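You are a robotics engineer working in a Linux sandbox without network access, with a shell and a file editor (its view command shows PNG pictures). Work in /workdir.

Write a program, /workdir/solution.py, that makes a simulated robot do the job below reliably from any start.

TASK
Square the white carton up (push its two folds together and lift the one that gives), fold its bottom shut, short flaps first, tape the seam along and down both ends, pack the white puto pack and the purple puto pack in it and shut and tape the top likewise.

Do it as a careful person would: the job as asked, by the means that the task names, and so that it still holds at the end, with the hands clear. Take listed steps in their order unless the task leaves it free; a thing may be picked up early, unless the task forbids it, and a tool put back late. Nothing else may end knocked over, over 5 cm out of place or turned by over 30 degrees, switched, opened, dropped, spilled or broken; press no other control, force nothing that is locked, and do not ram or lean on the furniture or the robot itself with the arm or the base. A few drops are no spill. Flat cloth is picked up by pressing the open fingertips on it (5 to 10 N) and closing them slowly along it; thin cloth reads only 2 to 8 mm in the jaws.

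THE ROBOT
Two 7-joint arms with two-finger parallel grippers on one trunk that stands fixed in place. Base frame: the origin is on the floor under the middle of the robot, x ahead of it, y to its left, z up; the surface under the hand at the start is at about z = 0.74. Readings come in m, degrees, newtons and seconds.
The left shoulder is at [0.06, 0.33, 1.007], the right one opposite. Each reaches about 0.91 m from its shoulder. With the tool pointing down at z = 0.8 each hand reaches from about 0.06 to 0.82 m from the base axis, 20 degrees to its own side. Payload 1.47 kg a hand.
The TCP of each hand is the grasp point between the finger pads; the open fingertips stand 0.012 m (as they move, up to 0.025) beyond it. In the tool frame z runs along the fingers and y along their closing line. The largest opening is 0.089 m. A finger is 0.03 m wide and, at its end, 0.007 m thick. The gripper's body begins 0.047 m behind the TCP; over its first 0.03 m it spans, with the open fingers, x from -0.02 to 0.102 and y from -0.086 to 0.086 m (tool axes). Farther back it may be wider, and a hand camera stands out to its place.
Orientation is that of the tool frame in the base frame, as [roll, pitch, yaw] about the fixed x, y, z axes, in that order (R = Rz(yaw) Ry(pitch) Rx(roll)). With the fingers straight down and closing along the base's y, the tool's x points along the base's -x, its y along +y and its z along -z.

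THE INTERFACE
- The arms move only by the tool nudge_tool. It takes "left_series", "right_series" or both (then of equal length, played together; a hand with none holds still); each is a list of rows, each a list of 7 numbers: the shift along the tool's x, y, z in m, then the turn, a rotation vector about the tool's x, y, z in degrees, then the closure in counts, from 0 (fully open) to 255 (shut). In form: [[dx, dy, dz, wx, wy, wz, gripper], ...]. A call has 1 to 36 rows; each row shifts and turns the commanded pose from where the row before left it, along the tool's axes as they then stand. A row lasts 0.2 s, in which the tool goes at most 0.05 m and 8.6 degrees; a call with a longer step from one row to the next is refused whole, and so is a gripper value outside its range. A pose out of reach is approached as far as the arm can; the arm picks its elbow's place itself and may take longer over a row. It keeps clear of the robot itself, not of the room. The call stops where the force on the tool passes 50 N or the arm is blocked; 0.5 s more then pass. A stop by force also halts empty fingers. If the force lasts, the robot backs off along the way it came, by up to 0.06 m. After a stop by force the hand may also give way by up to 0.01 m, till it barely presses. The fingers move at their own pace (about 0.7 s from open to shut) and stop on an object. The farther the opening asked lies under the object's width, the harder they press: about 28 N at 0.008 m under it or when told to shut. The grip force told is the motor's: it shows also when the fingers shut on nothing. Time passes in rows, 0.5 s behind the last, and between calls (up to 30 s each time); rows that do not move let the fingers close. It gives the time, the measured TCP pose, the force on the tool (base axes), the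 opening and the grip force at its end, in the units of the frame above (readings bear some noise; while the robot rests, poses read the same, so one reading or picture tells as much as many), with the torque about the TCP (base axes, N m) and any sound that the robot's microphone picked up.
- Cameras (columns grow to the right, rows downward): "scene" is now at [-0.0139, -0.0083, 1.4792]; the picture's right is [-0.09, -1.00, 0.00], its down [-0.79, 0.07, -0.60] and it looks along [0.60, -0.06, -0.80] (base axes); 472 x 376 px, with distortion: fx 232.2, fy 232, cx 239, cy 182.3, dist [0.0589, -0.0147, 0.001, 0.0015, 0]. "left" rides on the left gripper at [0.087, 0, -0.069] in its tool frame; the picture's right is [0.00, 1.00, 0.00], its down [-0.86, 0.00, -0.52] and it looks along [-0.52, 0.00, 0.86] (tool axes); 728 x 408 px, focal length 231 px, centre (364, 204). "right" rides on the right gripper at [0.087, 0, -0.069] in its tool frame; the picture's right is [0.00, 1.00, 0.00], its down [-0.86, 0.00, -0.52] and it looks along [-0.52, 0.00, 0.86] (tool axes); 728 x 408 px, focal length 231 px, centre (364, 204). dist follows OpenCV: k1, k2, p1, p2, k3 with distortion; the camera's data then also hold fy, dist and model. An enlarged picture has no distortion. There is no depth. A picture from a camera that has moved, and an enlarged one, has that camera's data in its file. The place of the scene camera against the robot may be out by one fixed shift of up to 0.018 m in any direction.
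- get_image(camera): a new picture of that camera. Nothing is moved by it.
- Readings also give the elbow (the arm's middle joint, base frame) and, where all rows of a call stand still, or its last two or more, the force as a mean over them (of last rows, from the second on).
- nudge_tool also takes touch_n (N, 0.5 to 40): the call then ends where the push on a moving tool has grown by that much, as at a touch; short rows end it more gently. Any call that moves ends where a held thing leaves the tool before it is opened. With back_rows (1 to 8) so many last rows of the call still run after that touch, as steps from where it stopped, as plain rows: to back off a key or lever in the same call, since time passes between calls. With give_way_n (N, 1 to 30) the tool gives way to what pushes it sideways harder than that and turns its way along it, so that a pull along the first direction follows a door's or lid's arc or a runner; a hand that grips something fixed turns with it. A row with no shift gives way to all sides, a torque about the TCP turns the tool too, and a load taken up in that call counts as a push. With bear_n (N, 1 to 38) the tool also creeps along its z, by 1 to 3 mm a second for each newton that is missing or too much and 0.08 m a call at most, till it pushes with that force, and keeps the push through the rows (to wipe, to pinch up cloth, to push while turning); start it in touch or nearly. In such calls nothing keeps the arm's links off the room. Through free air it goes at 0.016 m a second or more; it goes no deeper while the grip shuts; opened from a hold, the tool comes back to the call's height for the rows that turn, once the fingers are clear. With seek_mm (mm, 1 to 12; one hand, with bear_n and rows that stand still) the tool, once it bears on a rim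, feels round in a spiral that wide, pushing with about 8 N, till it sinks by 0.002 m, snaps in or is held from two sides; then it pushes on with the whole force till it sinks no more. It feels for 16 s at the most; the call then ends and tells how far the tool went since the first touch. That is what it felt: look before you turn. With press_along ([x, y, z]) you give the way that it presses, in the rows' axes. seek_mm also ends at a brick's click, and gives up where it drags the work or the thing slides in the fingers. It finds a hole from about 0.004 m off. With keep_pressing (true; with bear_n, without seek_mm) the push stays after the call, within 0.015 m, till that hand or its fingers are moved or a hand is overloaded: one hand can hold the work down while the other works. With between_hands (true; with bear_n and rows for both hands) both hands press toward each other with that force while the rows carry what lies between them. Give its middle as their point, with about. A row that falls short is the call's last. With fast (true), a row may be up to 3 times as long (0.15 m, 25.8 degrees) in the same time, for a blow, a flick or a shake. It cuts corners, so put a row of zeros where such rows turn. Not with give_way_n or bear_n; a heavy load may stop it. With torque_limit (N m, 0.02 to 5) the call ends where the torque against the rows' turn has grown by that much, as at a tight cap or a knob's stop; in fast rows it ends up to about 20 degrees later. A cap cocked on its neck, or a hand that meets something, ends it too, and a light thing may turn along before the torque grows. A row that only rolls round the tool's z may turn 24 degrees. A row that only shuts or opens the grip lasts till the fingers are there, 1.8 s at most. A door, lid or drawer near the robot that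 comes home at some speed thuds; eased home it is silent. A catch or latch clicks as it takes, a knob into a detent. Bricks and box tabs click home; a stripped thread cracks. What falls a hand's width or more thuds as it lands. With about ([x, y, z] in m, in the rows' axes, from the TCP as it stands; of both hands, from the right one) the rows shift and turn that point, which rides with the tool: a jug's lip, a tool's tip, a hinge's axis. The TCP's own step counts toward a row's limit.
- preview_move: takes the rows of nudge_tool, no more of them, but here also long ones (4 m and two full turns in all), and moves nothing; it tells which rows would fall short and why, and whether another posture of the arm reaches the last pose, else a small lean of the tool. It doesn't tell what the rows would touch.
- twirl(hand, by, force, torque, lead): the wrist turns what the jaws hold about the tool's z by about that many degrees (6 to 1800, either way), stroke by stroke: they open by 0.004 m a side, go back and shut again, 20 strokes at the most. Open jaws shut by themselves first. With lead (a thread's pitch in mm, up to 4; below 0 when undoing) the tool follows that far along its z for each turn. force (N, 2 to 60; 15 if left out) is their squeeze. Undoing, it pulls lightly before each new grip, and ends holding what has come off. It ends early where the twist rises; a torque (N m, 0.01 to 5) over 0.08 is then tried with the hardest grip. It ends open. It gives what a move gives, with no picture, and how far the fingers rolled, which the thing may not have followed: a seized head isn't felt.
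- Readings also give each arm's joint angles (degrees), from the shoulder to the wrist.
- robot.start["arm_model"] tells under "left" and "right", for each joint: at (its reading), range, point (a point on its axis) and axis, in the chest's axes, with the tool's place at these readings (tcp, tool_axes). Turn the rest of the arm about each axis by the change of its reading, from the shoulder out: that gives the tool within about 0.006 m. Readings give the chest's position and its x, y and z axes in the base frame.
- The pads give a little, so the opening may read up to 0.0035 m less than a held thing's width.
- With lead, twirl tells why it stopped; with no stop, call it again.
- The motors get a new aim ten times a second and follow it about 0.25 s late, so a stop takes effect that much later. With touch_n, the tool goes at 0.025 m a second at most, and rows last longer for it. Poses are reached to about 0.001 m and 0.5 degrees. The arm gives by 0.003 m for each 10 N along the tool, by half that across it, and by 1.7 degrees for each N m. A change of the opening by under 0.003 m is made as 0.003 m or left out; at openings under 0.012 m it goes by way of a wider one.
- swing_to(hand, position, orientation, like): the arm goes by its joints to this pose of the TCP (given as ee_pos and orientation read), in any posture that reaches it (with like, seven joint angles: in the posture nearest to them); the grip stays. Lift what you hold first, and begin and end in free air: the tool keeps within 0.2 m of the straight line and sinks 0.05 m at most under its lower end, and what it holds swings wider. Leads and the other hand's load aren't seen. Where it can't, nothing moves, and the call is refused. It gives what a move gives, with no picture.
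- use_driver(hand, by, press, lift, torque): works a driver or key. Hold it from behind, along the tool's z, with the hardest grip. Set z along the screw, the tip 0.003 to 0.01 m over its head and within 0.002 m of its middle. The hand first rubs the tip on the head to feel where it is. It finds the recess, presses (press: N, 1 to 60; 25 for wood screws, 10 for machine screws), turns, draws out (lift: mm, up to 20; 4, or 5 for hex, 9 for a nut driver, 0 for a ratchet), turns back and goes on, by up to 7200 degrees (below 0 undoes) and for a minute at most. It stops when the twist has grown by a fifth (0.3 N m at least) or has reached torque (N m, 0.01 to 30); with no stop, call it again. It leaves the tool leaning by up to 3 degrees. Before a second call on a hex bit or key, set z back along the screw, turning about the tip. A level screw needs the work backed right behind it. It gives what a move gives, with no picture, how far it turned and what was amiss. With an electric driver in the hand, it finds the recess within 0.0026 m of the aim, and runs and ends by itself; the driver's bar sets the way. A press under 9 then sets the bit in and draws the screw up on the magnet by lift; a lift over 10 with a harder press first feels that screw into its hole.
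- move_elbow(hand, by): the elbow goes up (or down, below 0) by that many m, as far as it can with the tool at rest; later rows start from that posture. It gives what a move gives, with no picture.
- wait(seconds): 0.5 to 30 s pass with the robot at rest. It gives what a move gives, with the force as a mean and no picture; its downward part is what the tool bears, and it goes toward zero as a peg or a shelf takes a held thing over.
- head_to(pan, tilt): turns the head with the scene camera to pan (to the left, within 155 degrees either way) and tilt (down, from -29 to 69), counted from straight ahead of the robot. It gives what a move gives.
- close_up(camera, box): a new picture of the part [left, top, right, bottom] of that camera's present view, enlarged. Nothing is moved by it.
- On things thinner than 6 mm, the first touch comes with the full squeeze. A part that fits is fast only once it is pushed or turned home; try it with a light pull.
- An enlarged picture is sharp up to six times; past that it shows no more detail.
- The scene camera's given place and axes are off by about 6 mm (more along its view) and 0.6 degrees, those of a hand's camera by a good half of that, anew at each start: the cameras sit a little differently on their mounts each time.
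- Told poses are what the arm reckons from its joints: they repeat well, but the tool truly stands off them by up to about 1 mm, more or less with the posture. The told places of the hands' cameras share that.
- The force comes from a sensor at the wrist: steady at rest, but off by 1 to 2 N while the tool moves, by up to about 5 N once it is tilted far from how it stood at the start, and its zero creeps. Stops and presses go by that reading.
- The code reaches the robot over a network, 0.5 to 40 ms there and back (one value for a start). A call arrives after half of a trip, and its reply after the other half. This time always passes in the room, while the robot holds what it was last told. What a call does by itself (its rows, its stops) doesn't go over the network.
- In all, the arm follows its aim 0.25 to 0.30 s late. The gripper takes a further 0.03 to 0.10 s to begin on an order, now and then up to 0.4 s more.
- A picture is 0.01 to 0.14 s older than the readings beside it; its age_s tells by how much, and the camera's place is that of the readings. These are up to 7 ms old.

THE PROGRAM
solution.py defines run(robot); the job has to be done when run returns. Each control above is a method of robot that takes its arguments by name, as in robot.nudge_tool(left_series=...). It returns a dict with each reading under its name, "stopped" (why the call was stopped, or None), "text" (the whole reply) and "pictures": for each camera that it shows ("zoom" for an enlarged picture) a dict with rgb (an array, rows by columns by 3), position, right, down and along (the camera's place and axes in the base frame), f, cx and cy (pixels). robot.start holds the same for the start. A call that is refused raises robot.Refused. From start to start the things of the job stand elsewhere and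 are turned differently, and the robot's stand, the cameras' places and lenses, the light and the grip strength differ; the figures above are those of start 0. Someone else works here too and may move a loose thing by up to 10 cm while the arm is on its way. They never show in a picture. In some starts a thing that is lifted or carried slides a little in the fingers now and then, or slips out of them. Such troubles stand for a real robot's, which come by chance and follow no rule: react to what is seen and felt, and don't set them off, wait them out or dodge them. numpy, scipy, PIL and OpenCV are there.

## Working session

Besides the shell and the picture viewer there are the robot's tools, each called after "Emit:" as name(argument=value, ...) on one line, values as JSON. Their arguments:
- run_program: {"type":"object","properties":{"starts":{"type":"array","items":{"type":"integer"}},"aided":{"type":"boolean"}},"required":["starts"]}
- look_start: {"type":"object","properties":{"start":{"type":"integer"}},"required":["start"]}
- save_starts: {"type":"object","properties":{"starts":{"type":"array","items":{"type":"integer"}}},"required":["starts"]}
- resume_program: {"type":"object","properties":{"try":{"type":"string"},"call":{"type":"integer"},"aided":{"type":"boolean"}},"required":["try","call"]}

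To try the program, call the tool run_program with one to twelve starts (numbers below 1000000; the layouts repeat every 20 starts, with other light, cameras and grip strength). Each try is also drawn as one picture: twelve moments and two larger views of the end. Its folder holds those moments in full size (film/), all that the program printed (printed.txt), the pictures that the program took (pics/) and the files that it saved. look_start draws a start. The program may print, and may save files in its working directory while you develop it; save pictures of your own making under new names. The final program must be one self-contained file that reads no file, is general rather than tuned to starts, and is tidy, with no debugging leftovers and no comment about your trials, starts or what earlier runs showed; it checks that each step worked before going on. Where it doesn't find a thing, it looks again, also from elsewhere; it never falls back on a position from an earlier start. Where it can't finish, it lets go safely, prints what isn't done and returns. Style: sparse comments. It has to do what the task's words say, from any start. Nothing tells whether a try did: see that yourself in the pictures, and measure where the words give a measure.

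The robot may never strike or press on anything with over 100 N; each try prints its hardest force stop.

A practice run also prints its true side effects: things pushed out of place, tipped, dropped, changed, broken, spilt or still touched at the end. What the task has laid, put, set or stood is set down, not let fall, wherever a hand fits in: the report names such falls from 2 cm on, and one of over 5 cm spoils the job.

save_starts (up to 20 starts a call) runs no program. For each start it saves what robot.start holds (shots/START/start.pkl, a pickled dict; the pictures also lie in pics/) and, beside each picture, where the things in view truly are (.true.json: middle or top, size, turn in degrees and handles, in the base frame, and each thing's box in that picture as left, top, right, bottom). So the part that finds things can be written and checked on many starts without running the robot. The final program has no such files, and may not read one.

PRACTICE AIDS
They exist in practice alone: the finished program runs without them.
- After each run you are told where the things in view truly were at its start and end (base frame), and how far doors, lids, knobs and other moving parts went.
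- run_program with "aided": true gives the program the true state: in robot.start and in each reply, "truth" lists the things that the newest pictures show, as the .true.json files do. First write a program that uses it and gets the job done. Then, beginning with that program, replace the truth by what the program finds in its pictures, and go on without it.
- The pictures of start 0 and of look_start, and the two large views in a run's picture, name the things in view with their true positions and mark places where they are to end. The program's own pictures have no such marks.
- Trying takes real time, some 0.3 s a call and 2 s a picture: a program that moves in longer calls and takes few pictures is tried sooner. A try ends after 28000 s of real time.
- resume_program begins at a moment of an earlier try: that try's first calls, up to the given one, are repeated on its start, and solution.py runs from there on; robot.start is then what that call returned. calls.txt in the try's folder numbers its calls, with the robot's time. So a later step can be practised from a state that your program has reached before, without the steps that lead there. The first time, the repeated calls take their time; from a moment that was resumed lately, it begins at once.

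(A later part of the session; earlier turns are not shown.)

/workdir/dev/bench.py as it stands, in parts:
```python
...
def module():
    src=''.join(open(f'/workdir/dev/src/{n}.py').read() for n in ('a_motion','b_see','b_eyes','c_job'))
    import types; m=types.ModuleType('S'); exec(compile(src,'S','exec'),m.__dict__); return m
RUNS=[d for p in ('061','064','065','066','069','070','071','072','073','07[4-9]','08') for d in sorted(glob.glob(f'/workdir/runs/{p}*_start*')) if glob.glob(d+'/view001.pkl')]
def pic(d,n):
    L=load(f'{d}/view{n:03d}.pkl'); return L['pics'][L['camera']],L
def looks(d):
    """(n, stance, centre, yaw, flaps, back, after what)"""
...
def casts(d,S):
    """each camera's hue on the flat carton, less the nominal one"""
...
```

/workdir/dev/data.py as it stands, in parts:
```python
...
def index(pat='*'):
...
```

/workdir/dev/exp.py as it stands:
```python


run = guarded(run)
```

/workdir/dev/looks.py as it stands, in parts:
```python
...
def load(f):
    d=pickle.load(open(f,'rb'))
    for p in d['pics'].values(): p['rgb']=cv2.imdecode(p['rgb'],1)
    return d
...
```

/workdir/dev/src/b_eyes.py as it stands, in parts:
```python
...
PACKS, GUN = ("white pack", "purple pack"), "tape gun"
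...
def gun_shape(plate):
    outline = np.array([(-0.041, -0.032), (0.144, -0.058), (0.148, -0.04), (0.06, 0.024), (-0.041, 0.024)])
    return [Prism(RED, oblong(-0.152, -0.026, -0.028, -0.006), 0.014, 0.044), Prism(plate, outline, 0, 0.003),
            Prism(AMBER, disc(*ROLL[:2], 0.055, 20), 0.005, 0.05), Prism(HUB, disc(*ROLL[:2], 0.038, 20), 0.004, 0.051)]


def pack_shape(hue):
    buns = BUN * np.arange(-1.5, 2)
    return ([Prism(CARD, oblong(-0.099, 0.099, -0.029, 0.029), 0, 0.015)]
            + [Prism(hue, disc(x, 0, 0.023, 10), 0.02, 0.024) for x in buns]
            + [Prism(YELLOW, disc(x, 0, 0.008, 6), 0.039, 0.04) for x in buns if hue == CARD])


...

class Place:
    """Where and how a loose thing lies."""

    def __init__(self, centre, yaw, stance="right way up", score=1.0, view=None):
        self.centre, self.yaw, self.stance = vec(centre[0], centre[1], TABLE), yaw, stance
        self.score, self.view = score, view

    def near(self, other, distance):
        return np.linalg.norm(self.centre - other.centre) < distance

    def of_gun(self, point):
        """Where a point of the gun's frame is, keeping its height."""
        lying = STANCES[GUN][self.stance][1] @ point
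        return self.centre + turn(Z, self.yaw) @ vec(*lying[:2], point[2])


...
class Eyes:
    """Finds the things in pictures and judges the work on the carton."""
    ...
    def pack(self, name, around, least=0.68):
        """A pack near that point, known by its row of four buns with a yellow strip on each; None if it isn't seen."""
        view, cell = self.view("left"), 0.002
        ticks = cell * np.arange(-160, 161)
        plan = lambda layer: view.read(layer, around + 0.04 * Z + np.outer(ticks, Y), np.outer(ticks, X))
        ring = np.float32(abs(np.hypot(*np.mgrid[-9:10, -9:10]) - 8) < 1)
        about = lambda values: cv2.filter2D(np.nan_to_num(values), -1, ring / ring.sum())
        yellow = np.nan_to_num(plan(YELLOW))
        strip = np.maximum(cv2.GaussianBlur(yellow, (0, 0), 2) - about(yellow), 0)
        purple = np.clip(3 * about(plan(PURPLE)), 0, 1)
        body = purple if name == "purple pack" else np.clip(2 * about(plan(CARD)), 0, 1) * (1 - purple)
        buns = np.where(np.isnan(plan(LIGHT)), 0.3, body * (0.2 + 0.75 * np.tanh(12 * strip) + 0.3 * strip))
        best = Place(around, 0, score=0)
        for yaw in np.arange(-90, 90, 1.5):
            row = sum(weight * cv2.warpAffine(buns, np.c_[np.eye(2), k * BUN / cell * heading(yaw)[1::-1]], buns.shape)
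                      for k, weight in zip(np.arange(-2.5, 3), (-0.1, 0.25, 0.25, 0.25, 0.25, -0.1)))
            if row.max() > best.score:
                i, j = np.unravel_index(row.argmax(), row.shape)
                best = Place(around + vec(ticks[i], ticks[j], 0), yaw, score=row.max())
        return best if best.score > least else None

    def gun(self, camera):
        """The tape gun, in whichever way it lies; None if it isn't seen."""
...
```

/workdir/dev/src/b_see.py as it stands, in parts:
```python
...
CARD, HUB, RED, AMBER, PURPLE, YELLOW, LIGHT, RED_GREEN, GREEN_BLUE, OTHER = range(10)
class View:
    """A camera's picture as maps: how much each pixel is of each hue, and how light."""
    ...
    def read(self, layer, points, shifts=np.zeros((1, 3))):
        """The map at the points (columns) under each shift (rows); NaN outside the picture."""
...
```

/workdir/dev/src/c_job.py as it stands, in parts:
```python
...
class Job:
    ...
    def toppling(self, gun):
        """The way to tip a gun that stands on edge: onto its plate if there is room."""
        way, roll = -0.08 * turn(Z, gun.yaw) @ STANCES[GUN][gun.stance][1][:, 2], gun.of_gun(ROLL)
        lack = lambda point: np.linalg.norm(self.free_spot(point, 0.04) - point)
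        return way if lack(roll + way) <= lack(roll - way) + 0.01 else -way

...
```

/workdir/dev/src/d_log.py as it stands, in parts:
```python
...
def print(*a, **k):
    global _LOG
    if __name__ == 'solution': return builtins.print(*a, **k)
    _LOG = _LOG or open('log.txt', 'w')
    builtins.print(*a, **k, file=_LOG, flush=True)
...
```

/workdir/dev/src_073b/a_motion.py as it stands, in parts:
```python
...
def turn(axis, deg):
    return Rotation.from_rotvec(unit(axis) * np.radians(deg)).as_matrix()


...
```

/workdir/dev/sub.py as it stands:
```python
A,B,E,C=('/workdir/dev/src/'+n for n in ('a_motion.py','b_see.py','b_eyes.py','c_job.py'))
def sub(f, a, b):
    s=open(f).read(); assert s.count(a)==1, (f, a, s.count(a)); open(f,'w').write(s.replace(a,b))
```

```bash
cd /workdir; cat dev/src/d_log.py; cat dev/fake.py; cat dev/build.sh; cat dev/sub.py; cat dev/src/exp.py; cat dev/ev.sh; cat dev/bi.py
```

```text
import inspect
np.set_printoptions(precision=3, suppress=True, linewidth=200)
import builtins, traceback
_LOG = None
def print(*a, **k):
    global _LOG
    if __name__ == 'solution': return builtins.print(*a, **k)
    _LOG = _LOG or open('log.txt', 'w')
    builtins.print(*a, **k, file=_LOG, flush=True)
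def guarded(fn):
    def run(robot):
        try: fn(robot)
        except Exception as e:
            print(traceback.format_exc()); builtins.print('FAILED', repr(e)[:200], [f'{f.name}:{f.lineno}' for f in traceback.extract_tb(e.__traceback__)][-5:])
    return run
def _where():
    f = [x for x in inspect.stack(0) if x.frame.f_locals.get('self').__class__.__name__ == 'Job']
    return f"{f[0].function}:{f[0].lineno}" if f else ''
def _logged(fn):
    def w(self, *a, **k):
        hs = [a[0]] if isinstance(a[0], str) else list(a[0])
        try:
            return fn(self, *a, **k)
        finally:
            n = self.now; o = f"{n['time']:.0f} {_where()} {'SW' if fn.__name__ == 'swing' else ''}"
            for h in hs:
                p = self.pose(h)[0]; e = (p - self.aim[h][0]) * 1000
                o += f" {h[0]}{p} F{self.force(h)}" + (f" e{e.round(0)}" if np.linalg.norm(e) > 2 else '')
                if fn.__name__ == 'swing' or k.get('step') == 0.04: o += f" q{np.degrees(self.joints(h)).round(0)}"
            extra = [l for l in n.get('text', '').split('\n') if not l.startswith(('time', 'left_', 'right_', 'chest', 'head', 'stopped', 'truth')) and 'joints allow' not in l and l.strip()]
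            if extra: o += ' !! ' + ' | '.join(extra)[:400]
            print(' '.join(o.replace('. ', ' ').replace('.]', ']').replace('[ ', '[').split()), (n['stopped'] or '').replace('the force on the tool changed by as much as was asked', 'touch').replace('stopped in ', '').split(';')[0][:90], n.get('sound') or '')
    return w
Hands.move = _logged(Hands.move); Hands.swing = _logged(Hands.swing)
_init = Hands.__init__
def _hands(self, robot):
    if 'arm_model' not in robot.start: robot.start['arm_model'] = ARM_MODEL
    _init(self, robot)
    for h in HANDS:
        if self.now[h + '_grip_force'] > 5: self.grip[h] = 255 if self.gap(h) < 0.04 else 125
Hands.__init__ = _hands
ARM_MODEL = {"left": {"at": [40.29, -7.44, -11.89, 121.38, -1.65, 65.94, -150.81], "range": [[-175.0, 175.0], [-116.0, 118.0], [-175.0, 175.0], [-3.0, 181.0], [-175.0, 175.0], [-95.0, 178.0], [-175.0, 175.0]], "point": [[0.06, 0.33, 0.0], [0.06, 0.33, 0.0], [0.031, 0.3545, 0.2905], [0.0769, 0.3299, 0.2972], [0.3786, 0.164, 0.2281], [0.3786, 0.164, 0.2281], [0.4449, 0.1269, 0.1311]], "axis": [[0.0, 0.0, -1.0], [0.6466, 0.7628, 0.0], [0.0988, -0.0838, -0.9916], [0.477, 0.8785, -0.0267], [-0.7971, 0.4452, 0.4081], [0.4874, 0.8732, -0.0004], [0.0006, 0.0001, 1.0]], "slides": [False, False, False, False, False, False, False], "tcp": [0.4448, 0.1269, -0.0187], "tool_axes": [[-1.0, -0.0004, 0.0006], [-0.0004, 1.0, -0.0001], [-0.0006, -0.0001, -1.0]]}, "right": {"at": [81.35, -31.15, -48.09, 121.83, -23.01, 80.95, -138.48], "range": [[-175.0, 175.0], [-116.0, 118.0], [-175.0, 175.0], [-3.0, 181.0], [-175.0, 175.0], [-95.0, 178.0], [-175.0, 175.0]], "point": [[0.06, -0.33, 0.0], [0.06, -0.33, 0.0], [0.0372, -0.4798, 0.2508], [0.0804, -0.456, 0.2689], [0.362, -0.2469, 0.2853], [0.362, -0.2469, 0.2853], [0.4189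, -0.1966, 0.1883]], "axis": [[0.0, 0.0, 1.0], [-0.9886, 0.1504, 0.0], [-0.0778, -0.5114, 0.8558], [-0.5646, 0.7301, 0.3849], [0.7391, 0.6548, -0.1578], [-0.6633, 0.7484, -0.0012], [0.0004, -0.0012, -1.0]], "slides": [False, False, False, False, False, False, False], "tcp": [0.419, -0.1968, 0.0385], "tool_axes": [[-1.0, -0.0004, -0.0004], [-0.0004, 1.0, -0.0012], [0.0004, -0.0012, -1.0]]}}


# vision logging: every view is saved with the truth, where there is one
import pickle
_T, _N = {}, [0]
def _view(self, camera):
    r = self.robot.get_image(camera=camera); p = dict(r['pictures'][camera]); fresh = set()
    for t in r.get('truth') or []: _T[t['name']] = t; fresh.add(t['name'])
    _N[0] += 1; q = dict(p); q['rgb'] = cv2.imencode('.png', np.asarray(p['rgb']))[1]
    pickle.dump(dict(where=_where(), by=inspect.stack(0)[1].function, camera=camera, pics={camera: q}, truth=dict(_T), fresh=fresh, shift=self.scene_shift, cast=self.casts[camera]), open(f'view{_N[0]:03d}.pkl', 'wb'))
    return View(p, self.scene_shift * (camera == "scene"), self.casts[camera])
Eyes.view = _view
def _box_truth(stance):
    P = lambda n: vec(*_T['white carton ' + n]['centre'])
    if stance == 'flat':
        a, b = P('left wall'), P('back wall'); u = unit((b - a) * [1, 1, 0]); return a + .111 * u, np.degrees(np.arctan2(u[1], u[0])) + 90
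    a, b = P('left wall'), P('right wall'); d = a - b
    return (a + b) / 2, wrap(np.degrees(np.arctan2(d[1], d[0])) - 90, 180)
def _told(name):
    fn = getattr(Eyes, name)
    def w(self, *a, **k):
        r = fn(*a, **k) if name == 'table_end' else fn(self, *a, **k); o = r
        try:
            if isinstance(r, Box):
                o = f"{r.stance} {r.centre[:2]} {r.yaw:.1f}"
                c, y = _box_truth(r.stance); o += f" err{((r.centre - c)[:2] * 1000).round()} {wrap(r.yaw - y):.1f}"
            elif isinstance(r, Place):
                o = f"{a[0]} {r.stance.split()[0]} {r.centre[:2]} {r.yaw:.0f} s={r.score:.2f}"
                t = _T['red tape gun' if a[0] == GUN else a[0].replace(' ', ' puto ')]
                o += f" err{((r.centre - t['centre'])[:2] * 1000).round()} {wrap(r.yaw - t['yaw'], 180):.0f} t{t.get('tilt')}"
            elif name == 'held_gun':
                o = f"pitch {np.degrees(rotvec(r[0] @ HELD.T)[1]):.1f} grip {((ROLL - r[0] @ r[1] - HANDLE) * 1000).round()}"
        except KeyError: pass
        if name != 'moved' or r: print(f'   V{_N[0]} {name}', o)
        return r
    setattr(Eyes, name, w)
for _n in 'thing table_end search carton moved reversed flap taped inside held_gun'.split(): _told(_n)
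"""Kinematic stand-in for the robot, to catch errors and reach problems offline."""
import sys,pickle,json,glob,numpy as np
sys.path.insert(0,'/workdir'); sys.path.insert(0,'/workdir/dev')
import solution as M
from scipy.spatial.transform import Rotation as Rot
import ik3
from lay import truth
class Fake:
    class Refused(Exception): pass
    def __init__(s,n):
        s.start=pickle.load(open(f'/workdir/shots/{n}/start.pkl','rb')); s.T=truth(n); s.start['truth']=list(s.T.values())
        s.arm={h:M.Arm(s.start['arm_model'][h],np.array([0,0,1.007])) for h in M.HANDS}
        s.q={h:np.radians(s.start[h+'_joint angles']) for h in M.HANDS}; s.g={h:0 for h in M.HANDS}; s.t=0; s.worst={}
        s.cmd={h:s.arm[h].chain(s.q[h])[:2] for h in M.HANDS}; s.wall=-0.62 if 'red tape gun' not in s.T else max(-.82,s.T['red tape gun']['centre'][1]-.21)
    def note(s,k,v):
        w=M._where().split(':')[0]; 
        if v[0]<s.worst.get((w,k),(9e9,))[0]: s.worst[w,k]=(*v,M._where())
    def check(s):
        for h in M.HANDS:
            m,j=ik3.margin(h,s.q[h][None]); s.note('lim',(m,h,j)); s.note('clr',(*ik3.clear(h,s.q[h],s.wall),h))
        a,b=(ik3.caps(h,s.q[h]) for h in M.HANDS)
        s.note('arms',min((ik3.segd(*a[i][:2],*b[k][:2])-a[i][2]-b[k][2],i,k) for i in a for k in b))
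    def reply(s,stopped=None):
        r=dict(stopped=stopped,time=s.t,text='')
        for h in M.HANDS:
            p,R=s.arm[h].chain(s.q[h])[:2]; gap=0.0887*(1-s.g[h]/255)
            if s.g[h]==125: gap=.055
            if s.g[h]==255: gap=.021
            r.update({h+'_ee_pos':p,h+'_orientation':Rot.from_matrix(R).as_euler('xyz',degrees=True),h+'_wrist_force':[0,0,8*(M._where().startswith('square') and h=='right' and p[2]<.93 and p[2]>.895)],h+'_finger_gap':gap,h+'_joint angles':np.degrees(s.q[h]),h+'_grip_force':0,h+'_elbow':s.arm[h].chain(s.q[h])[2][3]})
        return r
    def nudge_tool(s,touch_n=None,**k):
        if M._where().startswith(('take_pack','grip_gun','pack:','set_pack')): touch_n=None
        n=len(next(iter(k.values()))); assert 1<=n<=36
        for i in range(int(n*0.55) if touch_n else n):
            for h in M.HANDS:
                if h+'_series' in k:
                    r=np.array(k[h+'_series'][i]); assert np.linalg.norm(r[:3])<=.05 and np.linalg.norm(r[3:6])<=8.6 and 0<=r[6]<=255
                    p,R=s.cmd[h]; s.cmd[h]=(p+R@r[:3],R@Rot.from_rotvec(r[3:6],degrees=True).as_matrix()); s.g[h]=r[6]
                    for _ in range(3): s.q[h]=np.clip(s.q[h]+s.arm[h].step(s.q[h],*s.cmd[h])[0],*s.arm[h].limits.T)
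            s.t+=.2
            if i%3==2 or i==n-1: s.check()
        s.t+=.5
        return s.reply('the force on the tool changed by as much as was asked' if touch_n else None)
    def swing_to(s,hand,position,orientation,like):
        s.cmd[hand]=(np.array(position),Rot.from_euler('xyz',orientation,degrees=True).as_matrix()); q0=s.q[hand]
        for a in np.linspace(0,1,8): s.q[hand]=q0+a*(np.radians(like)-q0); s.check()
        s.t+=4; return s.reply()
    def move_elbow(s,hand,by): return s.reply()
    def wait(s,seconds): s.t+=seconds; return s.reply()
    def get_image(s,camera): return {}
    def close_up(s,camera,box): return {}

WALLS={0:-.734,1:-.739,2:-.826,3:-.632,4:-.634,5:-.782,6:-.636,7:-.635,8:-.747,9:-.783,10:-.633,11:-.733,12:-.738,13:-.636,14:-.788,15:-.69,16:-.682,17:-.784,18:-.684,19:-.681}
G={1:(.57,-.511,13),3:(.36,-.416,0),5:(.472,-.606,22),12:(.48,-.55,20),15:(.598,-.514,25)}
def setup(n):
    r=Fake(n); r.wall=WALLS[n]; j=M.Job(r); E=j.eyes; T=r.T
    if 'red tape gun' not in T: T['red tape gun']=dict(centre=G[n][:2],yaw=G[n][2])
    def thing(name,*a,**k):
        t=T['red tape gun' if name==M.GUN else name.replace(' ',' puto ')]
        return j.places.get(name) or M.Place(t['centre'],t['yaw'])
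    a,b=(np.array(T['white carton '+k]['centre']) for k in ('left wall','back wall')); u=M.unit((b-a)*[1,1,0])
    E.thing=thing; E.carton=lambda *g:g[0]; E.search=lambda box:box.at(a+.111*u,np.degrees(np.arctan2(u[1],u[0]))+90)
    E.moved=E.reversed=lambda b:False; E.flap=lambda *a:60; E.taped=lambda b:b.flaps==M.SHUT; E.inside=lambda *a:True
    E.table_end=lambda g:r.wall; E.held_gun=lambda p,R:(M.HELD,M.HELD.T@(M.ROLL-M.HANDLE))
    j.roll=lambda *st,step=.006:j.hands.go('right',*[j.pressing(*x) for x in st],step=step,twist=4); j.hands.bear=lambda *a:None
    return r,j
def report(n,r,fn):
    import io,contextlib
    o=io.StringIO()
    with contextlib.redirect_stdout(o):
        try: fn(); e=''
        except M.Trouble as x: e=str(x)+' | '+(o.getvalue().splitlines() or [''])[-1]
    open(f'/tmp/fake{n}.txt','w').write(o.getvalue())
    return ' '.join(map(str,(n,f'{r.t:.0f}s',o.getvalue().count('SW'),'swings',e,[(k[1],round(float(v[0]),3),*v[1:]) for k,v in r.worst.items() if v[0]<{'lim':8,'clr':.015,'arms':.015}[k[1]]])))
def whole(n):
    r,j=setup(n)
    return report(n,r,lambda:[step(*how) for _,step,*how in j.steps()])
if __name__=='__main__':
    from multiprocessing import Pool
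    with Pool(2) as P:
        for o in P.imap(whole,map(int,sys.argv[1:])): print(o,flush=True)
#!/bin/bash
# build.sh: solution.py for practice (with logging and dev/exp.py); build.sh final: without them
cd /workdir; S=dev/src; cat $S/a_motion.py $S/b_see.py $S/b_eyes.py $S/c_job.py > solution.py
[ "$1" = final ] || cat $S/d_log.py dev/exp.py >> solution.py; python3 -m py_compile solution.py
A,B,E,C=('/workdir/dev/src/'+n for n in ('a_motion.py','b_see.py','b_eyes.py','c_job.py'))
def sub(f, a, b):
    s=open(f).read(); assert s.count(a)==1, (f, a, s.count(a)); open(f,'w').write(s.replace(a,b))
#!/bin/bash
# ev.sh RUN[_startN] [width]: troubles, sounds and in-hand poses of each start
case $1 in *_*) P=/workdir/runs/$1;; *) P="/workdir/runs/$1_start*";; esac
for d in $P; do echo "== ${d##*/}"; grep -E "^[A-Za-z][A-Za-z_ ]+: |^The carton|heard: [^r]|^solution.Trouble|^Trouble" $d/log.txt | sed 's/ q\[[^]]*\]//; s/\b0\./\./g; s/ [rl]\[[^]]*\]//; s/!! heard://; s/  */ /g; s/; the commanded pose.*//; s/stopped in row [0-9]* //; s/ e\[[^]]*\]//' | cut -c1-${2:-110} | tr '\n' ';' ; echo; done
from bench import *
S=module(); C=pickle.load(open('/workdir/dev/casts.pkl','rb')); o=[]; ims=[]
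for d in RUNS:
    if not C[d]: continue
    k=0; Ls=looks(d)
    for m in re.finditer(r'V(\d+) inside (\w+)',open(d+'/log.txt').read()):
        n=int(m[1]); box=[l for l in Ls if l[0]<n][-1]; p,L=pic(d,n); v=S.View(p,0,C[d]['left']); e=S.Eyes(None); e.view=lambda c:v
        name=S.PACKS[min(k,1)]; b=e.pack(name,box[2]+.007*S.Z,0); k+=m[2]=='True'
        o.append((b.score,f'{d[14:17]}.{d[23:]}#{n} {name[0]} {m[2][0]} {b.score:.2f} {np.int32(1000*(b.centre-box[2])[:2])} {b.yaw:.0f}',p['rgb']))
o.sort(key=lambda x:x[0]); print(len(o),[x[1] for x in o[:12]]); print([x[1][-16:] for x in o[12:]])
sheet([(x[2][:,130:600],x[1]) for x in o[1:7]],3,470)cat: dev/src/exp.py: No such file or directory
```

```bash
cd /workdir; cat dev/bp2.py; cat dev/pf.py; cat dev/bench.py; cat dev/exp.py; cat dev/bc.py
```

```text
from bench import *
import time,multiprocessing as mp
cv2.setNumThreads(1)
S=module(); C=pickle.load(open('/workdir/dev/casts.pkl','rb')); X,Y,Z=np.eye(3)
def things(d,pat):
    return [(int(m[1]),m[2],np.array([float(m[3]),float(m[4]),.74]),float(m[5]),float(m[6])) for m in re.finditer(r'V(\d+) thing ('+pat+r') \w+ \[\s*(\S+)\s+(\S+?)\s*\] (\S+) s=(\S+)',open(d+'/log.txt').read())]
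def one(d):
    out=[]; rng=np.random.default_rng(1)
    if not C[d]: return out
    for n,name,c,yaw,s in things(d,'white pack')[:14]+things(d,'purple pack')[:2]:
        p,L=pic(d,n); v=S.View(p,0,C[d][L['camera']]+rng.normal(0,.015,2)); eyes=S.Eyes(None); eyes.view=lambda cam:v
        t=time.time(); b=eyes.pack(name,c+np.r_[rng.uniform(-.05,.05,2),0]); t=time.time()-t
        T=L['truth'].get(name.replace(' ',' puto ')) if name.replace(' ',' puto ') in L['fresh'] else None
        # the best rival once the pack's own strips are greyed out
        q=dict(p); q['rgb']=p['rgb'].copy()
        if b:
            P=b.centre+.04*Z+np.outer((-.1,.1),S.heading(b.yaw)); k=(P-v.origin)@v.axes.T; u=k[:,:2]/k[:,2:]*v.lens[:2]+v.lens[2:]
            cv2.line(q['rgb'],tuple(np.int32(u[0])),tuple(np.int32(u[1])),(150,115,85),int(.07*231/k[:,2].min()))
        w=S.View(q,0,C[d][L['camera']]); eyes.view=lambda cam:w; r=eyes.pack(name,c,0)
        out.append((d[14:17]+'.'+d[23:],n,name,b.score if b else 0,r.score,t,b.centre if b else c*9,c,b and b.yaw-yaw,T and b and np.r_[1000*(b.centre[:2]-T['centre'][:2]),S.wrap(b.yaw-T['yaw'],180)],p['position'][2]))
    return out
if __name__=='__main__':
    with mp.Pool(2) as p: R=sum(p.map(one,RUNS,1),[])
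    pickle.dump(R,open('/tmp/bp_2.pkl','wb')); np.set_printoptions(precision=2,suppress=True,linewidth=200)
    for name in S.PACKS:
        r=[x for x in R if x[2]==name]; print(name,len(r),'score',np.percentile([x[3] for x in r],[0,2,10,50,90]),'absent',np.percentile([x[4] for x in r],[50,90,98,100]),'t',np.mean([x[5] for x in r]).round(2))
        print('  low',[f'{x[0]}#{x[1]} {x[3]:.2f}' for x in sorted(r,key=lambda x:x[3])[:8]]); print('  false',[f'{x[0]}#{x[1]} {x[4]:.2f}' for x in sorted(r,key=lambda x:-x[4])[:5]])
        print('  moved',[f'{x[0]}#{x[1]} {1000*np.linalg.norm(x[6]-x[7]):.0f}' for x in sorted(r,key=lambda x:-np.linalg.norm(x[6]-x[7]))[:16]])
        for lo,hi in ((0,.95),(.95,1.05),(1.05,2)):
            e=np.array([x[9] for x in r if x[9] is not None and lo<x[10]<hi]); len(e) and print('  err',hi,len(e),e.mean(0),e.std(0),abs(e).max(0))
from bench import *
S=module(); C=pickle.load(open('/workdir/dev/casts.pkl','rb')); R=pickle.load(open('/tmp/bp_2.pkl','rb')); Z=S.Z; ims=[]; seen=set()
print([(x[0],x[1],x[9]) for x in R if x[9] is not None and not np.isscalar(x[9]) and abs(x[9]).max()>8])
for x in sorted((x for x in R if x[2]=='white pack' and x[3]>0),key=lambda x:-x[4]):
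    if x[0][4:] in seen: continue
    seen.add(x[0][4:]); d='/workdir/runs/'+x[0].replace('.','_start'); p,L=pic(d,x[1]); v=S.View(p,0,C[d][L['camera']]); e=S.Eyes(None); e.view=lambda c:v
    b=e.pack('white pack',x[7]); q=dict(p); q['rgb']=p['rgb'].copy()
    def px(b):
        P=b.centre+.04*Z+np.outer((-.1,.1),S.heading(b.yaw)); k=(P-v.origin)@v.axes.T; return np.int32(k[:,:2]/k[:,2:]*v.lens[:2]+v.lens[2:]),k
    u,k=px(b); cv2.line(q['rgb'],tuple(u[0]),tuple(u[1]),(150,115,85),int(.07*231/k[:,2].min()))
    w=S.View(q,0,C[d][L['camera']]); e.view=lambda c:w; r=e.pack('white pack',x[7],0); u,_=px(r); cv2.line(q['rgb'],tuple(u[0]),tuple(u[1]),(255,0,0),1)
    ims.append((q['rgb'],f'{x[0]}#{x[1]} {r.score:.2f}'))
    if len(ims)==6: break
sheet(ims,3,480)
# shared data for vision benchmarks: carton looks and thing looks of stored runs
import sys,glob,pickle,re,cv2,numpy as np,importlib.util
sys.path.insert(0,'/workdir/dev')
from looks import load,sheet
def module():
    src=''.join(open(f'/workdir/dev/src/{n}.py').read() for n in ('a_motion','b_see','b_eyes','c_job'))
    import types; m=types.ModuleType('S'); exec(compile(src,'S','exec'),m.__dict__); return m
RUNS=[d for p in ('061','064','065','066','069','070','071','072','073','07[4-9]','08') for d in sorted(glob.glob(f'/workdir/runs/{p}*_start*')) if glob.glob(d+'/view001.pkl')]
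def pic(d,n):
    L=load(f'{d}/view{n:03d}.pkl'); return L['pics'][L['camera']],L
def looks(d):
    """(n, stance, centre, yaw, flaps, back, after what)"""
    out,flaps,back,last,stance=[],(0,0,0,0),0,'',None
    for l in open(d+'/log.txt'):
        m=re.match(r'\d+ (\w+):',l)
        if m and m[1] in ('fold_short','fold_near','fold_far','roll_down_and_cut','carry','square','pack','slide_flat'):
            last=m[1]; flaps={'fold_short':(0,65,0,65),'fold_near':(47,87,0,87),'fold_far':(47,87,47,87),'roll_down_and_cut':(90,)*4}.get(last,flaps)
        m=re.match(r'\s+V(\d+) carton (\w+) \[\s*(\S+)\s+(\S+?)\s*\] (\S+)',l)
        if m:
            if stance not in (None,m[2]): back,flaps=max(back,flaps[0]),(0,0,0,0)
            stance=m[2]; out.append((int(m[1]),stance,np.array([float(m[3]),float(m[4]),.74]),float(m[5]),flaps,back,last))
    return out
def truth(L,stance):
    T=L['truth']
    if not T: return None
    P=lambda n: np.array(T['white carton '+n]['centre'])
    try:
        if stance=='flat':
            a,b=P('left wall'),P('back wall'); u=(b-a)*[1,1,0]; u/=np.linalg.norm(u); return (a+.111*u)[:2],np.degrees(np.arctan2(u[1],u[0]))+90
        a,b=P('left wall'),P('right wall'); e=a-b
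        return ((a+b)/2)[:2],(np.degrees(np.arctan2(e[1],e[0]))-90+90)%180-90
    except KeyError: return None
def casts(d,S):
    """each camera's hue on the flat carton, less the nominal one"""
    m=re.search(r'V3 search flat \[\s*(\S+)\s+(\S+?)\s*\] (\S+)',open(d+'/log.txt').read())
    if not m: return None
    c,yaw=np.array([float(m[1]),float(m[2]),.745]),float(m[3]); out={}
    pts=np.array([c+u*S.heading(yaw)+v*S.heading(yaw+90) for u in np.linspace(-.08,.08,9) for v in np.linspace(-.14,.14,15)])
    for n in (1,2,3):
        p,L=pic(d,n); v=S.View(p); l=np.log(cv2.GaussianBlur(np.float32(p['rgb']),(0,0),.8)+6)
        v.maps=[l[...,0]-l[...,1],l[...,1]-l[...,2],l[...,1]]; a,b,g=(v.read(i,pts)[0] for i in range(3)); ok=g>np.nanmax(g)-.4
        out[L['camera']]=np.array([np.median(a[ok]),np.median(b[ok])])-S.HUES[0]
    return out
if __name__=='__main__':
    S=module(); np.set_printoptions(precision=2,suppress=True); C={d:casts(d,S) for d in RUNS}; pickle.dump(C,open('/workdir/dev/casts.pkl','wb'))
    for cam in ('left','right','scene'):
        A=np.array([c[cam] for c in C.values() if c]); print(cam,len(A),'mean',A.mean(0),'sd',A.std(0),'min',A.min(0),'max',A.max(0))
    for d in RUNS:
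        if d[-11:] in ('073_start64','073_start70','073_start68','066_start51'): print(d[-11:],C[d])


run = guarded(run)
# bc.py TAG [nocast]: carton benchmark
from bench import *
import time,multiprocessing as mp
cv2.setNumThreads(1)
S=module(); C=pickle.load(open('/workdir/dev/casts.pkl','rb')); tag=sys.argv[1]; opts=sys.argv[2:]
def one(d):
    out=[]; rng=np.random.default_rng(1)
    if not C[d]: return out
    for n,stance,c,yaw,flaps,back,last in looks(d)[:(9 if d.split('/')[-1][:3] in ('069','070','071','072') else 20)]:
        if 'quick' in opts and not (stance=='inverted' and last!='roll_down_and_cut' or last=='fold_short'): continue
        P=[pic(d,k) for k in (n-2,n-1,n)]
        eyes=S.Eyes(None); it=iter(P)
        def view(cam):
            p,L=next(it); return S.View(p,L['shift']*(cam=='scene'),(0,0) if 'nocast' in opts else C[d][cam])
        eyes.view=view; o=[np.array(p['position']) for p,_ in P]; t=time.time()
        b=eyes.carton(S.Box(c+np.r_[rng.uniform(-.01,.01,2),0],yaw,stance,flaps,back))
        if b is None: out.append((d[14:],n,stance,last,None)); continue
        per=[(b.centre-(v.origin-oo))[:2] for v,oo in zip(eyes.views,o)]
        out.append((d[14:],n,stance,last,b.centre[:2],b.yaw,per,truth(P[2][1],stance),c[:2],yaw,time.time()-t))
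    return out
if __name__=='__main__':
    with mp.Pool(2) as p: R=sum(p.map(one,RUNS,1),[])
    pickle.dump(R,open(f'/tmp/bc_{tag}.pkl','wb'))
```

```bash
cd /workdir/dev; python3 - <<'EOF'
from sub import *
s=open(E).read()
a=s.index('def pack_shape'); b=s.index('class Place')
s=s[:a]+'''# How the gun may lie: its shape, its axes and the height of its origin.
STANCES = {"right way up": (gun_shape(OTHER), np.eye(3), 0),
           "over": (gun_shape(CARD), turn(X, 180), 0.056),
           "on roll and butt": (gun_shape(OTHER), turn(Y, -22) @ turn(X, -90), 0.052),
           "on roll and nose": (gun_shape(OTHER), turn(Y, 50) @ turn(X, -90), 0.089),
           "on nose and butt": (gun_shape(OTHER), turn(Y, -7) @ turn(X, 90), 0.046)}


'''+s[b:]
open(E,'w').write(s)
sub(E,'STANCES[GUN][self.stance]','STANCES[self.stance]')
sub(C,'STANCES[GUN][gun.stance]','STANCES[gun.stance]')
sub(E,'''        body = purple if name == "purple pack" else np.clip(2 * about(plan(CARD)), 0, 1) * (1 - purple)
        buns = np.where(np.isnan(plan(LIGHT)), 0.3, body * (0.2 + 0.75 * np.tanh(12 * strip) + 0.3 * strip))
''','''        white = np.clip(2 * about(plan(CARD)), 0, 1) * (1 - purple)
        # Much else is white, so that a white bun counts for little without its strip.
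        body, bare = (purple, 0.75) if name == "purple pack" else (white, 0.2)
        buns = np.where(np.isnan(plan(LIGHT)), 0.3, body * (bare + 0.75 * np.tanh(12 * strip) + 0.3 * strip))
''')
EOF
cat > bi.py <<'EOF'
from bench import *
S=module(); C=pickle.load(open('/workdir/dev/casts.pkl','rb')); o=[]; ims=[]
for d in RUNS:
    if not C.get(d): continue
    k=0; Ls=looks(d)
    for m in re.finditer(r'V(\d+) inside (\w+)',open(d+'/log.txt').read()):
        n=int(m[1]); box=[l for l in Ls if l[0]<n][-1]; p,L=pic(d,n); v=S.View(p,0,C[d]['left']); e=S.Eyes(None); e.view=lambda c:v
        name=S.PACKS[min(k,1)]; b=e.pack(name,box[2]+.007*S.Z,0); k+=m[2]=='True'
        o.append((b.score,f'{d[14:17]}.{d[23:]}#{n} {name[0]} {m[2][0]} {b.score:.2f} {np.int32(1000*(b.centre-box[2])[:2])} {b.yaw:.0f}',p['rgb']))
        if name==S.PACKS[0]:
            b=e.pack(S.PACKS[1],box[2]+.007*S.Z,0); ims.append(f'{b.score:.2f}/{np.linalg.norm(b.centre-box[2]):.2f}')
o.sort(key=lambda x:x[0]); print(len(o),[x[1] for x in o[:12]]); print([x[1][-16:] for x in o[12:]]); print(ims)
EOF
OMP_NUM_THREADS=1 python3 bi.py
```

```text
78 ['073.64#101 w F 0.55 [-107  128] 87', '073.64#110 w F 0.57 [-102  130] 86', '073.69#102 p T 0.93 [-37   4] 87', '066.63#110 w T 0.94 [51 -2] -88', '065.46#91 w T 0.94 [50  0] 88', '073.67#89 w T 0.95 [48 -4] -90', '066.55#87 w T 0.95 [52 -2] -90', '066.58#102 w T 0.95 [55  2] -90', '073.69#93 w T 0.96 [50 -2] -90', '066.56#87 w T 0.96 [42  2] -88', '064.25#87 w T 0.96 [47 -6] -90', '065.44#86 w T 0.96 [47 -4] -90']
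['0.96 [55  0] -90', '0.96 [46 -2] -90', ' 0.96 [42  0] 88', '0.96 [47  0] -90', ' 0.96 [41  2] 88', ' 0.96 [45 -6] 87', '0.96 [49 -4] -90', '0.96 [49  8] -90', ' 0.96 [44 -4] 88', '0.97 [46 -2] -90', '0.97 [49 -4] -90', '0.97 [45 -4] -90', ' 0.97 [45  2] 88', '0.97 [43  0] -90', '0.97 [48 -2] -90', '0.97 [48  0] -90', ' 0.97 [47 -6] 88', ' 0.97 [48  0] 88', '0.97 [52 -2] -88', '0.97 [43 -2] -88', '0.98 [45 -2] -88', '0.98 [46 -2] -88', '0.98 [45 -2] -90', '0.98 [43 -6] -90', '0.98 [50 -4] -90', '0.98 [47 -2] -90', ' 0.98 [51 -8] 87', '0.98 [51  0] -88', '0.99 [47 -4] -90', '.99 [-39   2] 86', '00 [-45   2] -87', '.02 [-39   2] 87', '11 [-39   0] -88', '.17 [-39  -4] 86', '.17 [-39   4] 87', '.22 [-39  -6] 86', '.22 [-37   6] 82', '.22 [-35   2] 87', '.27 [-39   2] 88', '.27 [-39   6] 86', '31 [-47   2] -90', '.32 [-39   4] 87', '35 [-34   4] -88', '.35 [-33   2] 88', '.39 [-43   4] 87', '.40 [-39  -2] 88', '.41 [-32  -4] 88', '43 [-34   0] -90', '47 [-37   0] -90', '.48 [-35  -2] 88', '.48 [-41  -2] 87', '49 [-33  -2] -90', '49 [-39   0] -90', '.49 [-32  -4] 88', '.49 [-43   2] 88', '.49 [-45   0] 88', '.49 [-37   0] 88', '.50 [-41  -2] 88', '50 [-35  -2] -90', '.50 [-41   0] 88', '.50 [-35   0] 88', '50 [-37   0] -90', '51 [-41  -2] -90', '.51 [-39  -2] 88', '51 [-37   0] -90', '53 [-41  -2] -90']
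['0.30/0.39', '0.30/0.39', '0.30/0.39', '0.30/0.39', '0.30/0.39', '0.30/0.39', '0.30/0.39', '0.30/0.39', '0.30/0.39', '0.30/0.39', '0.30/0.39', '0.30/0.39', '0.30/0.39', '0.30/0.39', '0.30/0.39', '0.30/0.39', '0.30/0.39', '0.30/0.39', '0.30/0.39', '0.30/0.39', '0.30/0.39', '0.30/0.39', '0.30/0.39', '0.30/0.39', '0.30/0.39', '0.30/0.39', '0.30/0.39', '0.30/0.39', '0.30/0.39', '0.30/0.39', '0.30/0.39', '0.30/0.39', '0.30/0.39', '0.30/0.39', '0.30/0.39', '0.30/0.39', '0.30/0.39', '0.30/0.39', '0.30/0.39', '0.30/0.39']
```

```bash
cd /workdir; grep -hE "fold_short|fold_near|fold_far|let_rise" runs/073_start65/log.txt | cut -c1-170 | head -24; echo; grep -nE "fold_short|fold_near|pack:" runs/073_start64/log.txt | cut -c1-190 | sed -n '8,14p;40,58p'; grep -c . runs/073_start64/calls.txt
```

```text
211 fold_short:1031 l[0.408 0.07 0.984] F[0.2 0.1 0.6] r[0.412 -0.25 0.985] F[-0.1 0 0.2]  
216 fold_short:1032 l[0.41 -0.022 0.926] F[-0.2 -0.2 4.6] e[1 -2 2] r[0.411 -0.159 0.925] F[0.3 -0.1 3 ] e[0 1 2]  
226 fold_short:1034 l[0.41 -0.011 0.965] F[-0.1 -0.3 0.4] r[0.412 -0.169 0.965] F[0.2 -0.1 0 ]  
229 fold_short:1035 l[0.409 0.018 1.065] F[-0.1 0.1 0.1] r[0.411 -0.199 1.065] F[-0.2 0.1 0.1]  
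242 fold_near:1052 l[0.441 -0.097 0.977] F[0.2 0.1 0.3] r[0.317 -0.095 1.024] F[0.2 -0.3 0.1]  
244 fold_near:1053 l[0.439 -0.095 0.917] F[1 0.1 3 ]  
246 fold_near:1054 r[0.323 -0.095 1.012] F[-0.5 -1.6 3.5] e[-0 0 2]  
248 fold_near:1055 r[0.361 -0.095 1.004] F[-1.2 -0.9 6.2] e[-0 0 4]  
252 fold_near:1056 l[0.439 0.145 1.047] F[-0.2 -0.1 -0.3]  
255 fold_near:1057 r[0.398 -0.094 0.95 ] F[-0.4 0.1 3.8] e[-0 1 2]  
261 let_rise:1073 r[0.369 -0.096 0.998] F[0.4 -0.1 -0.1]  
262 let_rise:1074 r[0.369 -0.096 1.087] F[0.3 -0.2 -0.1]  
280 fold_far:1065 r[0.492 -0.096 1.028] F[0.2 0 -0.2]  
281 fold_far:1066 r[0.492 -0.097 1.015] F[-0.2 -0.6 3.5] e[1 -0 3]  
286 fold_far:1067 r[0.416 -0.097 0.945] F[-0.5 -0.4 2.7]  
293 let_rise:1073 r[0.443 -0.096 0.999] F[-0.3 -0.3 -0.5]  
294 let_rise:1074 r[0.443 -0.097 1.089] F[0.3 -0.5 -0.4]  
595 fold_short:1031 l[0.405 0.072 0.91 ] F[0 0.1 0 ] r[0.412 -0.247 0.91 ] F[0.3 0.3 -0.4]  
600 fold_short:1032 l[0.407 -0.019 0.851] F[0.4 0.4 3.5] e[0 -2 2] r[0.41 -0.156 0.85 ] F[0.4 0.6 3.2]  
611 fold_short:1034 l[0.407 -0.008 0.891] F[-0.5 -0.1 -0.7] r[0.409 -0.166 0.891] F[0.4 0.3 -0.4]  
612 fold_short:1035 l[0.406 0.022 0.991] F[-0.1 0.1 -0.1] r[0.41 -0.197 0.991] F[0.4 0.1 -0.5]  
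626 fold_near:1052 l[0.44 -0.087 0.904] F[0.2 0 -0.2] r[0.317 -0.089 0.95 ] F[-0.1 -0.1 0.1]  
628 fold_near:1053 l[0.439 -0.086 0.842] F[-0.3 0.2 2.9]  
629 fold_near:1054 r[0.324 -0.088 0.939] F[-0.6 -1.2 4.4] e[1 0 3]  

33:67 set_pack:831 l[0.419 0.48 0.771] F[0 -0.1 0 ]  
34:69 set_pack:832 l[0.418 0.48 0.911] F[-0.1 -0.2 -0.2]  
35:71 take_pack:801 l[0.546 0.199 0.911] F[-0.1 -0.1 0.2] q[13 10 2 114 -0 56 29]  
37:73 take_pack:801 l[0.545 0.198 0.841] F[0.2 -0.1 -0.2] q[13 16 2 120 -1 45 30]  
39:74 take_pack:812 l[0.545 0.198 0.816] F[-0.1 0.1 0.2]  
40:77 take_pack:813 l[0.545 0.198 0.771] F[-0.1 0.1 0 ]  
41:78 take_pack:815 l[0.545 0.198 0.771] F[0.7 0 0.2]  
263:559 take_pack:813 l[0.362 0.34 0.794] F[0 0 0] !! stops so far: 1, the hardest at 58 N  
264:560 take_pack:815 l[0.361 0.34 0.794] F[0.9 0.2 0.6] !! stops so far: 1, the hardest at 58 N  
265:562 pack:850 l[0.361 0.339 0.993] F[0.2 0 -1.8] !! stops so far: 1, the hardest at 58 N  
267:570 pack:853 l[0.472 -0.077 0.944] F[0 -0.1 0 ] !! stops so far: 1, the hardest at 58 N row 16 (left hand): touch 
268:572 pack:855 l[0.469 -0.079 1.006] F[0 0 -0.1] !! stops so far: 1, the hardest at 58 N  
269:pack the white pack: the white pack caught on its way in
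270:577 set_pack:826 l[0.374 0.338 0.852] F[-0.4 0.2 -0.5] !! stops so far: 1, the hardest at 58 N  
271:580 set_pack:827 l[0.374 0.34 0.8 ] F[-0.2 0.1 -0.5] !! stops so far: 1, the hardest at 58 N row 13 (left hand): touch 
272:582 set_pack:831 l[0.374 0.34 0.8 ] F[-0.3 0.2 1.2] !! stops so far: 1, the hardest at 58 N  
273:583 set_pack:832 l[0.373 0.34 0.941] F[0 0.1 1.1] !! stops so far: 1, the hardest at 58 N  
280:597 take_pack:801 l[0.362 0.34 0.91 ] F[-0.2 0.3 0 ] q[-7 -30 5 154 3 56 -4] !! stops so far: 1, the hardest at 58 N  
282:599 take_pack:801 l[0.372 0.341 0.841] F[0.3 -0.1 0.1] q[-7 -18 6 158 2 40 -4] !! stops so far: 1, the hardest at 58 N  
284:600 take_pack:812 l[0.372 0.341 0.815] F[0 0.2 0.1] !! stops so far: 1, the hardest at 58 N  
285:602 take_pack:813 l[0.373 0.341 0.793] F[0 0.3 0.2] !! stops so far: 1, the hardest at 58 N  
286:603 take_pack:815 l[0.373 0.341 0.793] F[0.4 0.6 0.7] !! stops so far: 1, the hardest at 58 N  
287:605 pack:850 l[0.372 0.341 0.992] F[-0.1 0.4 -1.6] !! stops so far: 1, the hardest at 58 N  
289:613 pack:853 l[0.469 -0.082 0.946] F[0.4 0 0.2] !! stops so far: 1, the hardest at 58 N row 15 (left hand): touch 
290:614 pack:855 l[0.467 -0.081 1.005] F[0.1 0.1 -0.3] !! stops so far: 1, the hardest at 58 N  
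291:pack the white pack: the white pack caught on its way in
642
```

```bash
cd /workdir; grep -hE "fold_short|fold_near|fold_far" runs/066_start*/log.txt runs/073_start*/log.txt | grep -E ":(1032|1053|1054|1055|1057|1066|1067) " | python3 -c "
import sys,re,collections,numpy as np
D=collections.defaultdict(list)
for l in sys.stdin:
    k=l.split()[1]
    for f in re.findall(r'F\[([^\]]*)\]',l): D[k].append(np.linalg.norm(np.array(f.split(),float)))
for k,v in D.items(): print(k,len(v),np.percentile(v,[0,50,90,95,100]).round(1))
"; grep -nE "fold_near|fold_short" runs/073_start64/log.txt | sed -n '5,22p' | cut -c1-200; grep -n "" runs/073_start64/calls.txt | sed -n '1,5p'
```

```text
fold_short:1032 62 [2.1 3.6 4.6 4.8 5.4]
fold_near:1053 22 [1.9 2.8 3.1 3.2 3.3]
fold_near:1054 22 [0.2 4.5 6.2 6.8 7. ]
fold_near:1055 22 [ 4.8  6.3  7.1  7.5 15.6]
fold_near:1057 22 [ 3.5  4.1  4.6  5.5 10.7]
fold_far:1066 21 [2.  3.6 5.2 5.3 5.7]
fold_far:1067 21 [2.5 3.2 3.6 3.6 3.8]
93:221 fold_near:1052 l[0.48 -0.071 0.978] F[0.2 0.1 0.1] r[0.358 -0.075 1.024] F[0.5 -0.6 0.4]  
94:223 fold_near:1053 l[0.48 -0.07 0.916] F[0.5 0.4 2.2]  
95:225 fold_near:1054 r[0.365 -0.074 1.014] F[-0.1 -1.6 5.2] e[0 -0 3]  
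96:228 fold_near:1055 r[0.402 -0.072 1.01 ] F[-2.9 -3.8 14.9] e[-0 1 10]  
97:231 fold_near:1056 l[0.475 0.168 1.047] F[0.1 0.1 0 ]  
98:233 fold_near:1057 r[0.43 -0.064 1.007] F[-1.5 1.2 10.5] !! stops so far: 1, the hardest at 58 N row 10 (right hand): the force on the tool passed its limit at 58 N (the readings are from 
112:263 fold_near:1052 l[0.531 -0.081 0.977] F[-0.3 -0.1 -0.2] r[0.411 -0.082 1.024] F[-0.2 -0.1 0 ] !! stops so far: 1, the hardest at 58 N  
113:265 fold_near:1053 l[0.533 -0.082 0.918] F[-0.6 -0.5 2.4] !! stops so far: 1, the hardest at 58 N  
114:266 fold_near:1054 r[0.416 -0.082 1.011] F[-0.1 0.1 -0.2] !! stops so far: 1, the hardest at 58 N  
115:269 fold_near:1055 r[0.454 -0.081 1.005] F[-1.8 0 6 ] e[-0 1 5] !! stops so far: 1, the hardest at 58 N  
116:273 fold_near:1056 l[0.531 0.159 1.046] F[-0.2 -0.5 -0.5] !! stops so far: 1, the hardest at 58 N  
117:276 fold_near:1057 r[0.492 -0.081 0.952] F[0.2 0 5.5] e[1 -0 4] !! stops so far: 1, the hardest at 58 N  
366:757 fold_short:1031 l[0.45 0.07 0.91] F[0.1 -0.2 -0.5] r[0.449 -0.248 0.91 ] F[0.2 0.7 0.2] !! stops so far: 1, the hardest at 58 N  
367:760 fold_short:1032 l[0.457 0.043 0.912] F[-0.4 2.2 0.8] r[0.451 -0.219 0.911] F[-0.4 -2.6 0.8] !! stops so far: 2, the hardest at 61 N row 12 (left hand): the force on the tool passed its limit a
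376:773 fold_short:1031 l[0.458 0.072 0.911] F[-0.1 0.1 0.2] r[0.451 -0.247 0.91 ] F[-0.1 0.4 0.8] !! stops so far: 2, the hardest at 61 N  
377:776 fold_short:1032 l[0.465 0.045 0.912] F[-0.9 2.6 1 ] r[0.454 -0.217 0.911] F[-0.6 -2 0.8] !! stops so far: 3, the hardest at 61 N row 12 (left hand): the force on the tool passed its limit at 5
396:806 fold_short:1031 l[0.449 0.07 0.91 ] F[-0.2 0.1 -0.1] r[0.448 -0.249 0.911] F[0 0.2 -0.2] !! stops so far: 3, the hardest at 61 N  
397:809 fold_short:1032 l[0.457 0.043 0.912] F[-0.3 2.5 0 ] r[0.451 -0.22 0.912] F[0 -3.1 -0.5] !! stops so far: 4, the hardest at 61 N row 12 (left hand): the force on the tool passed its limit at 58
1:1 1.2 s nudge_tool
2:2 6.1 s swing_to
3:3 9.2 s swing_to
4:4 9.2 s get_image
5:5 9.3 s get_image
```

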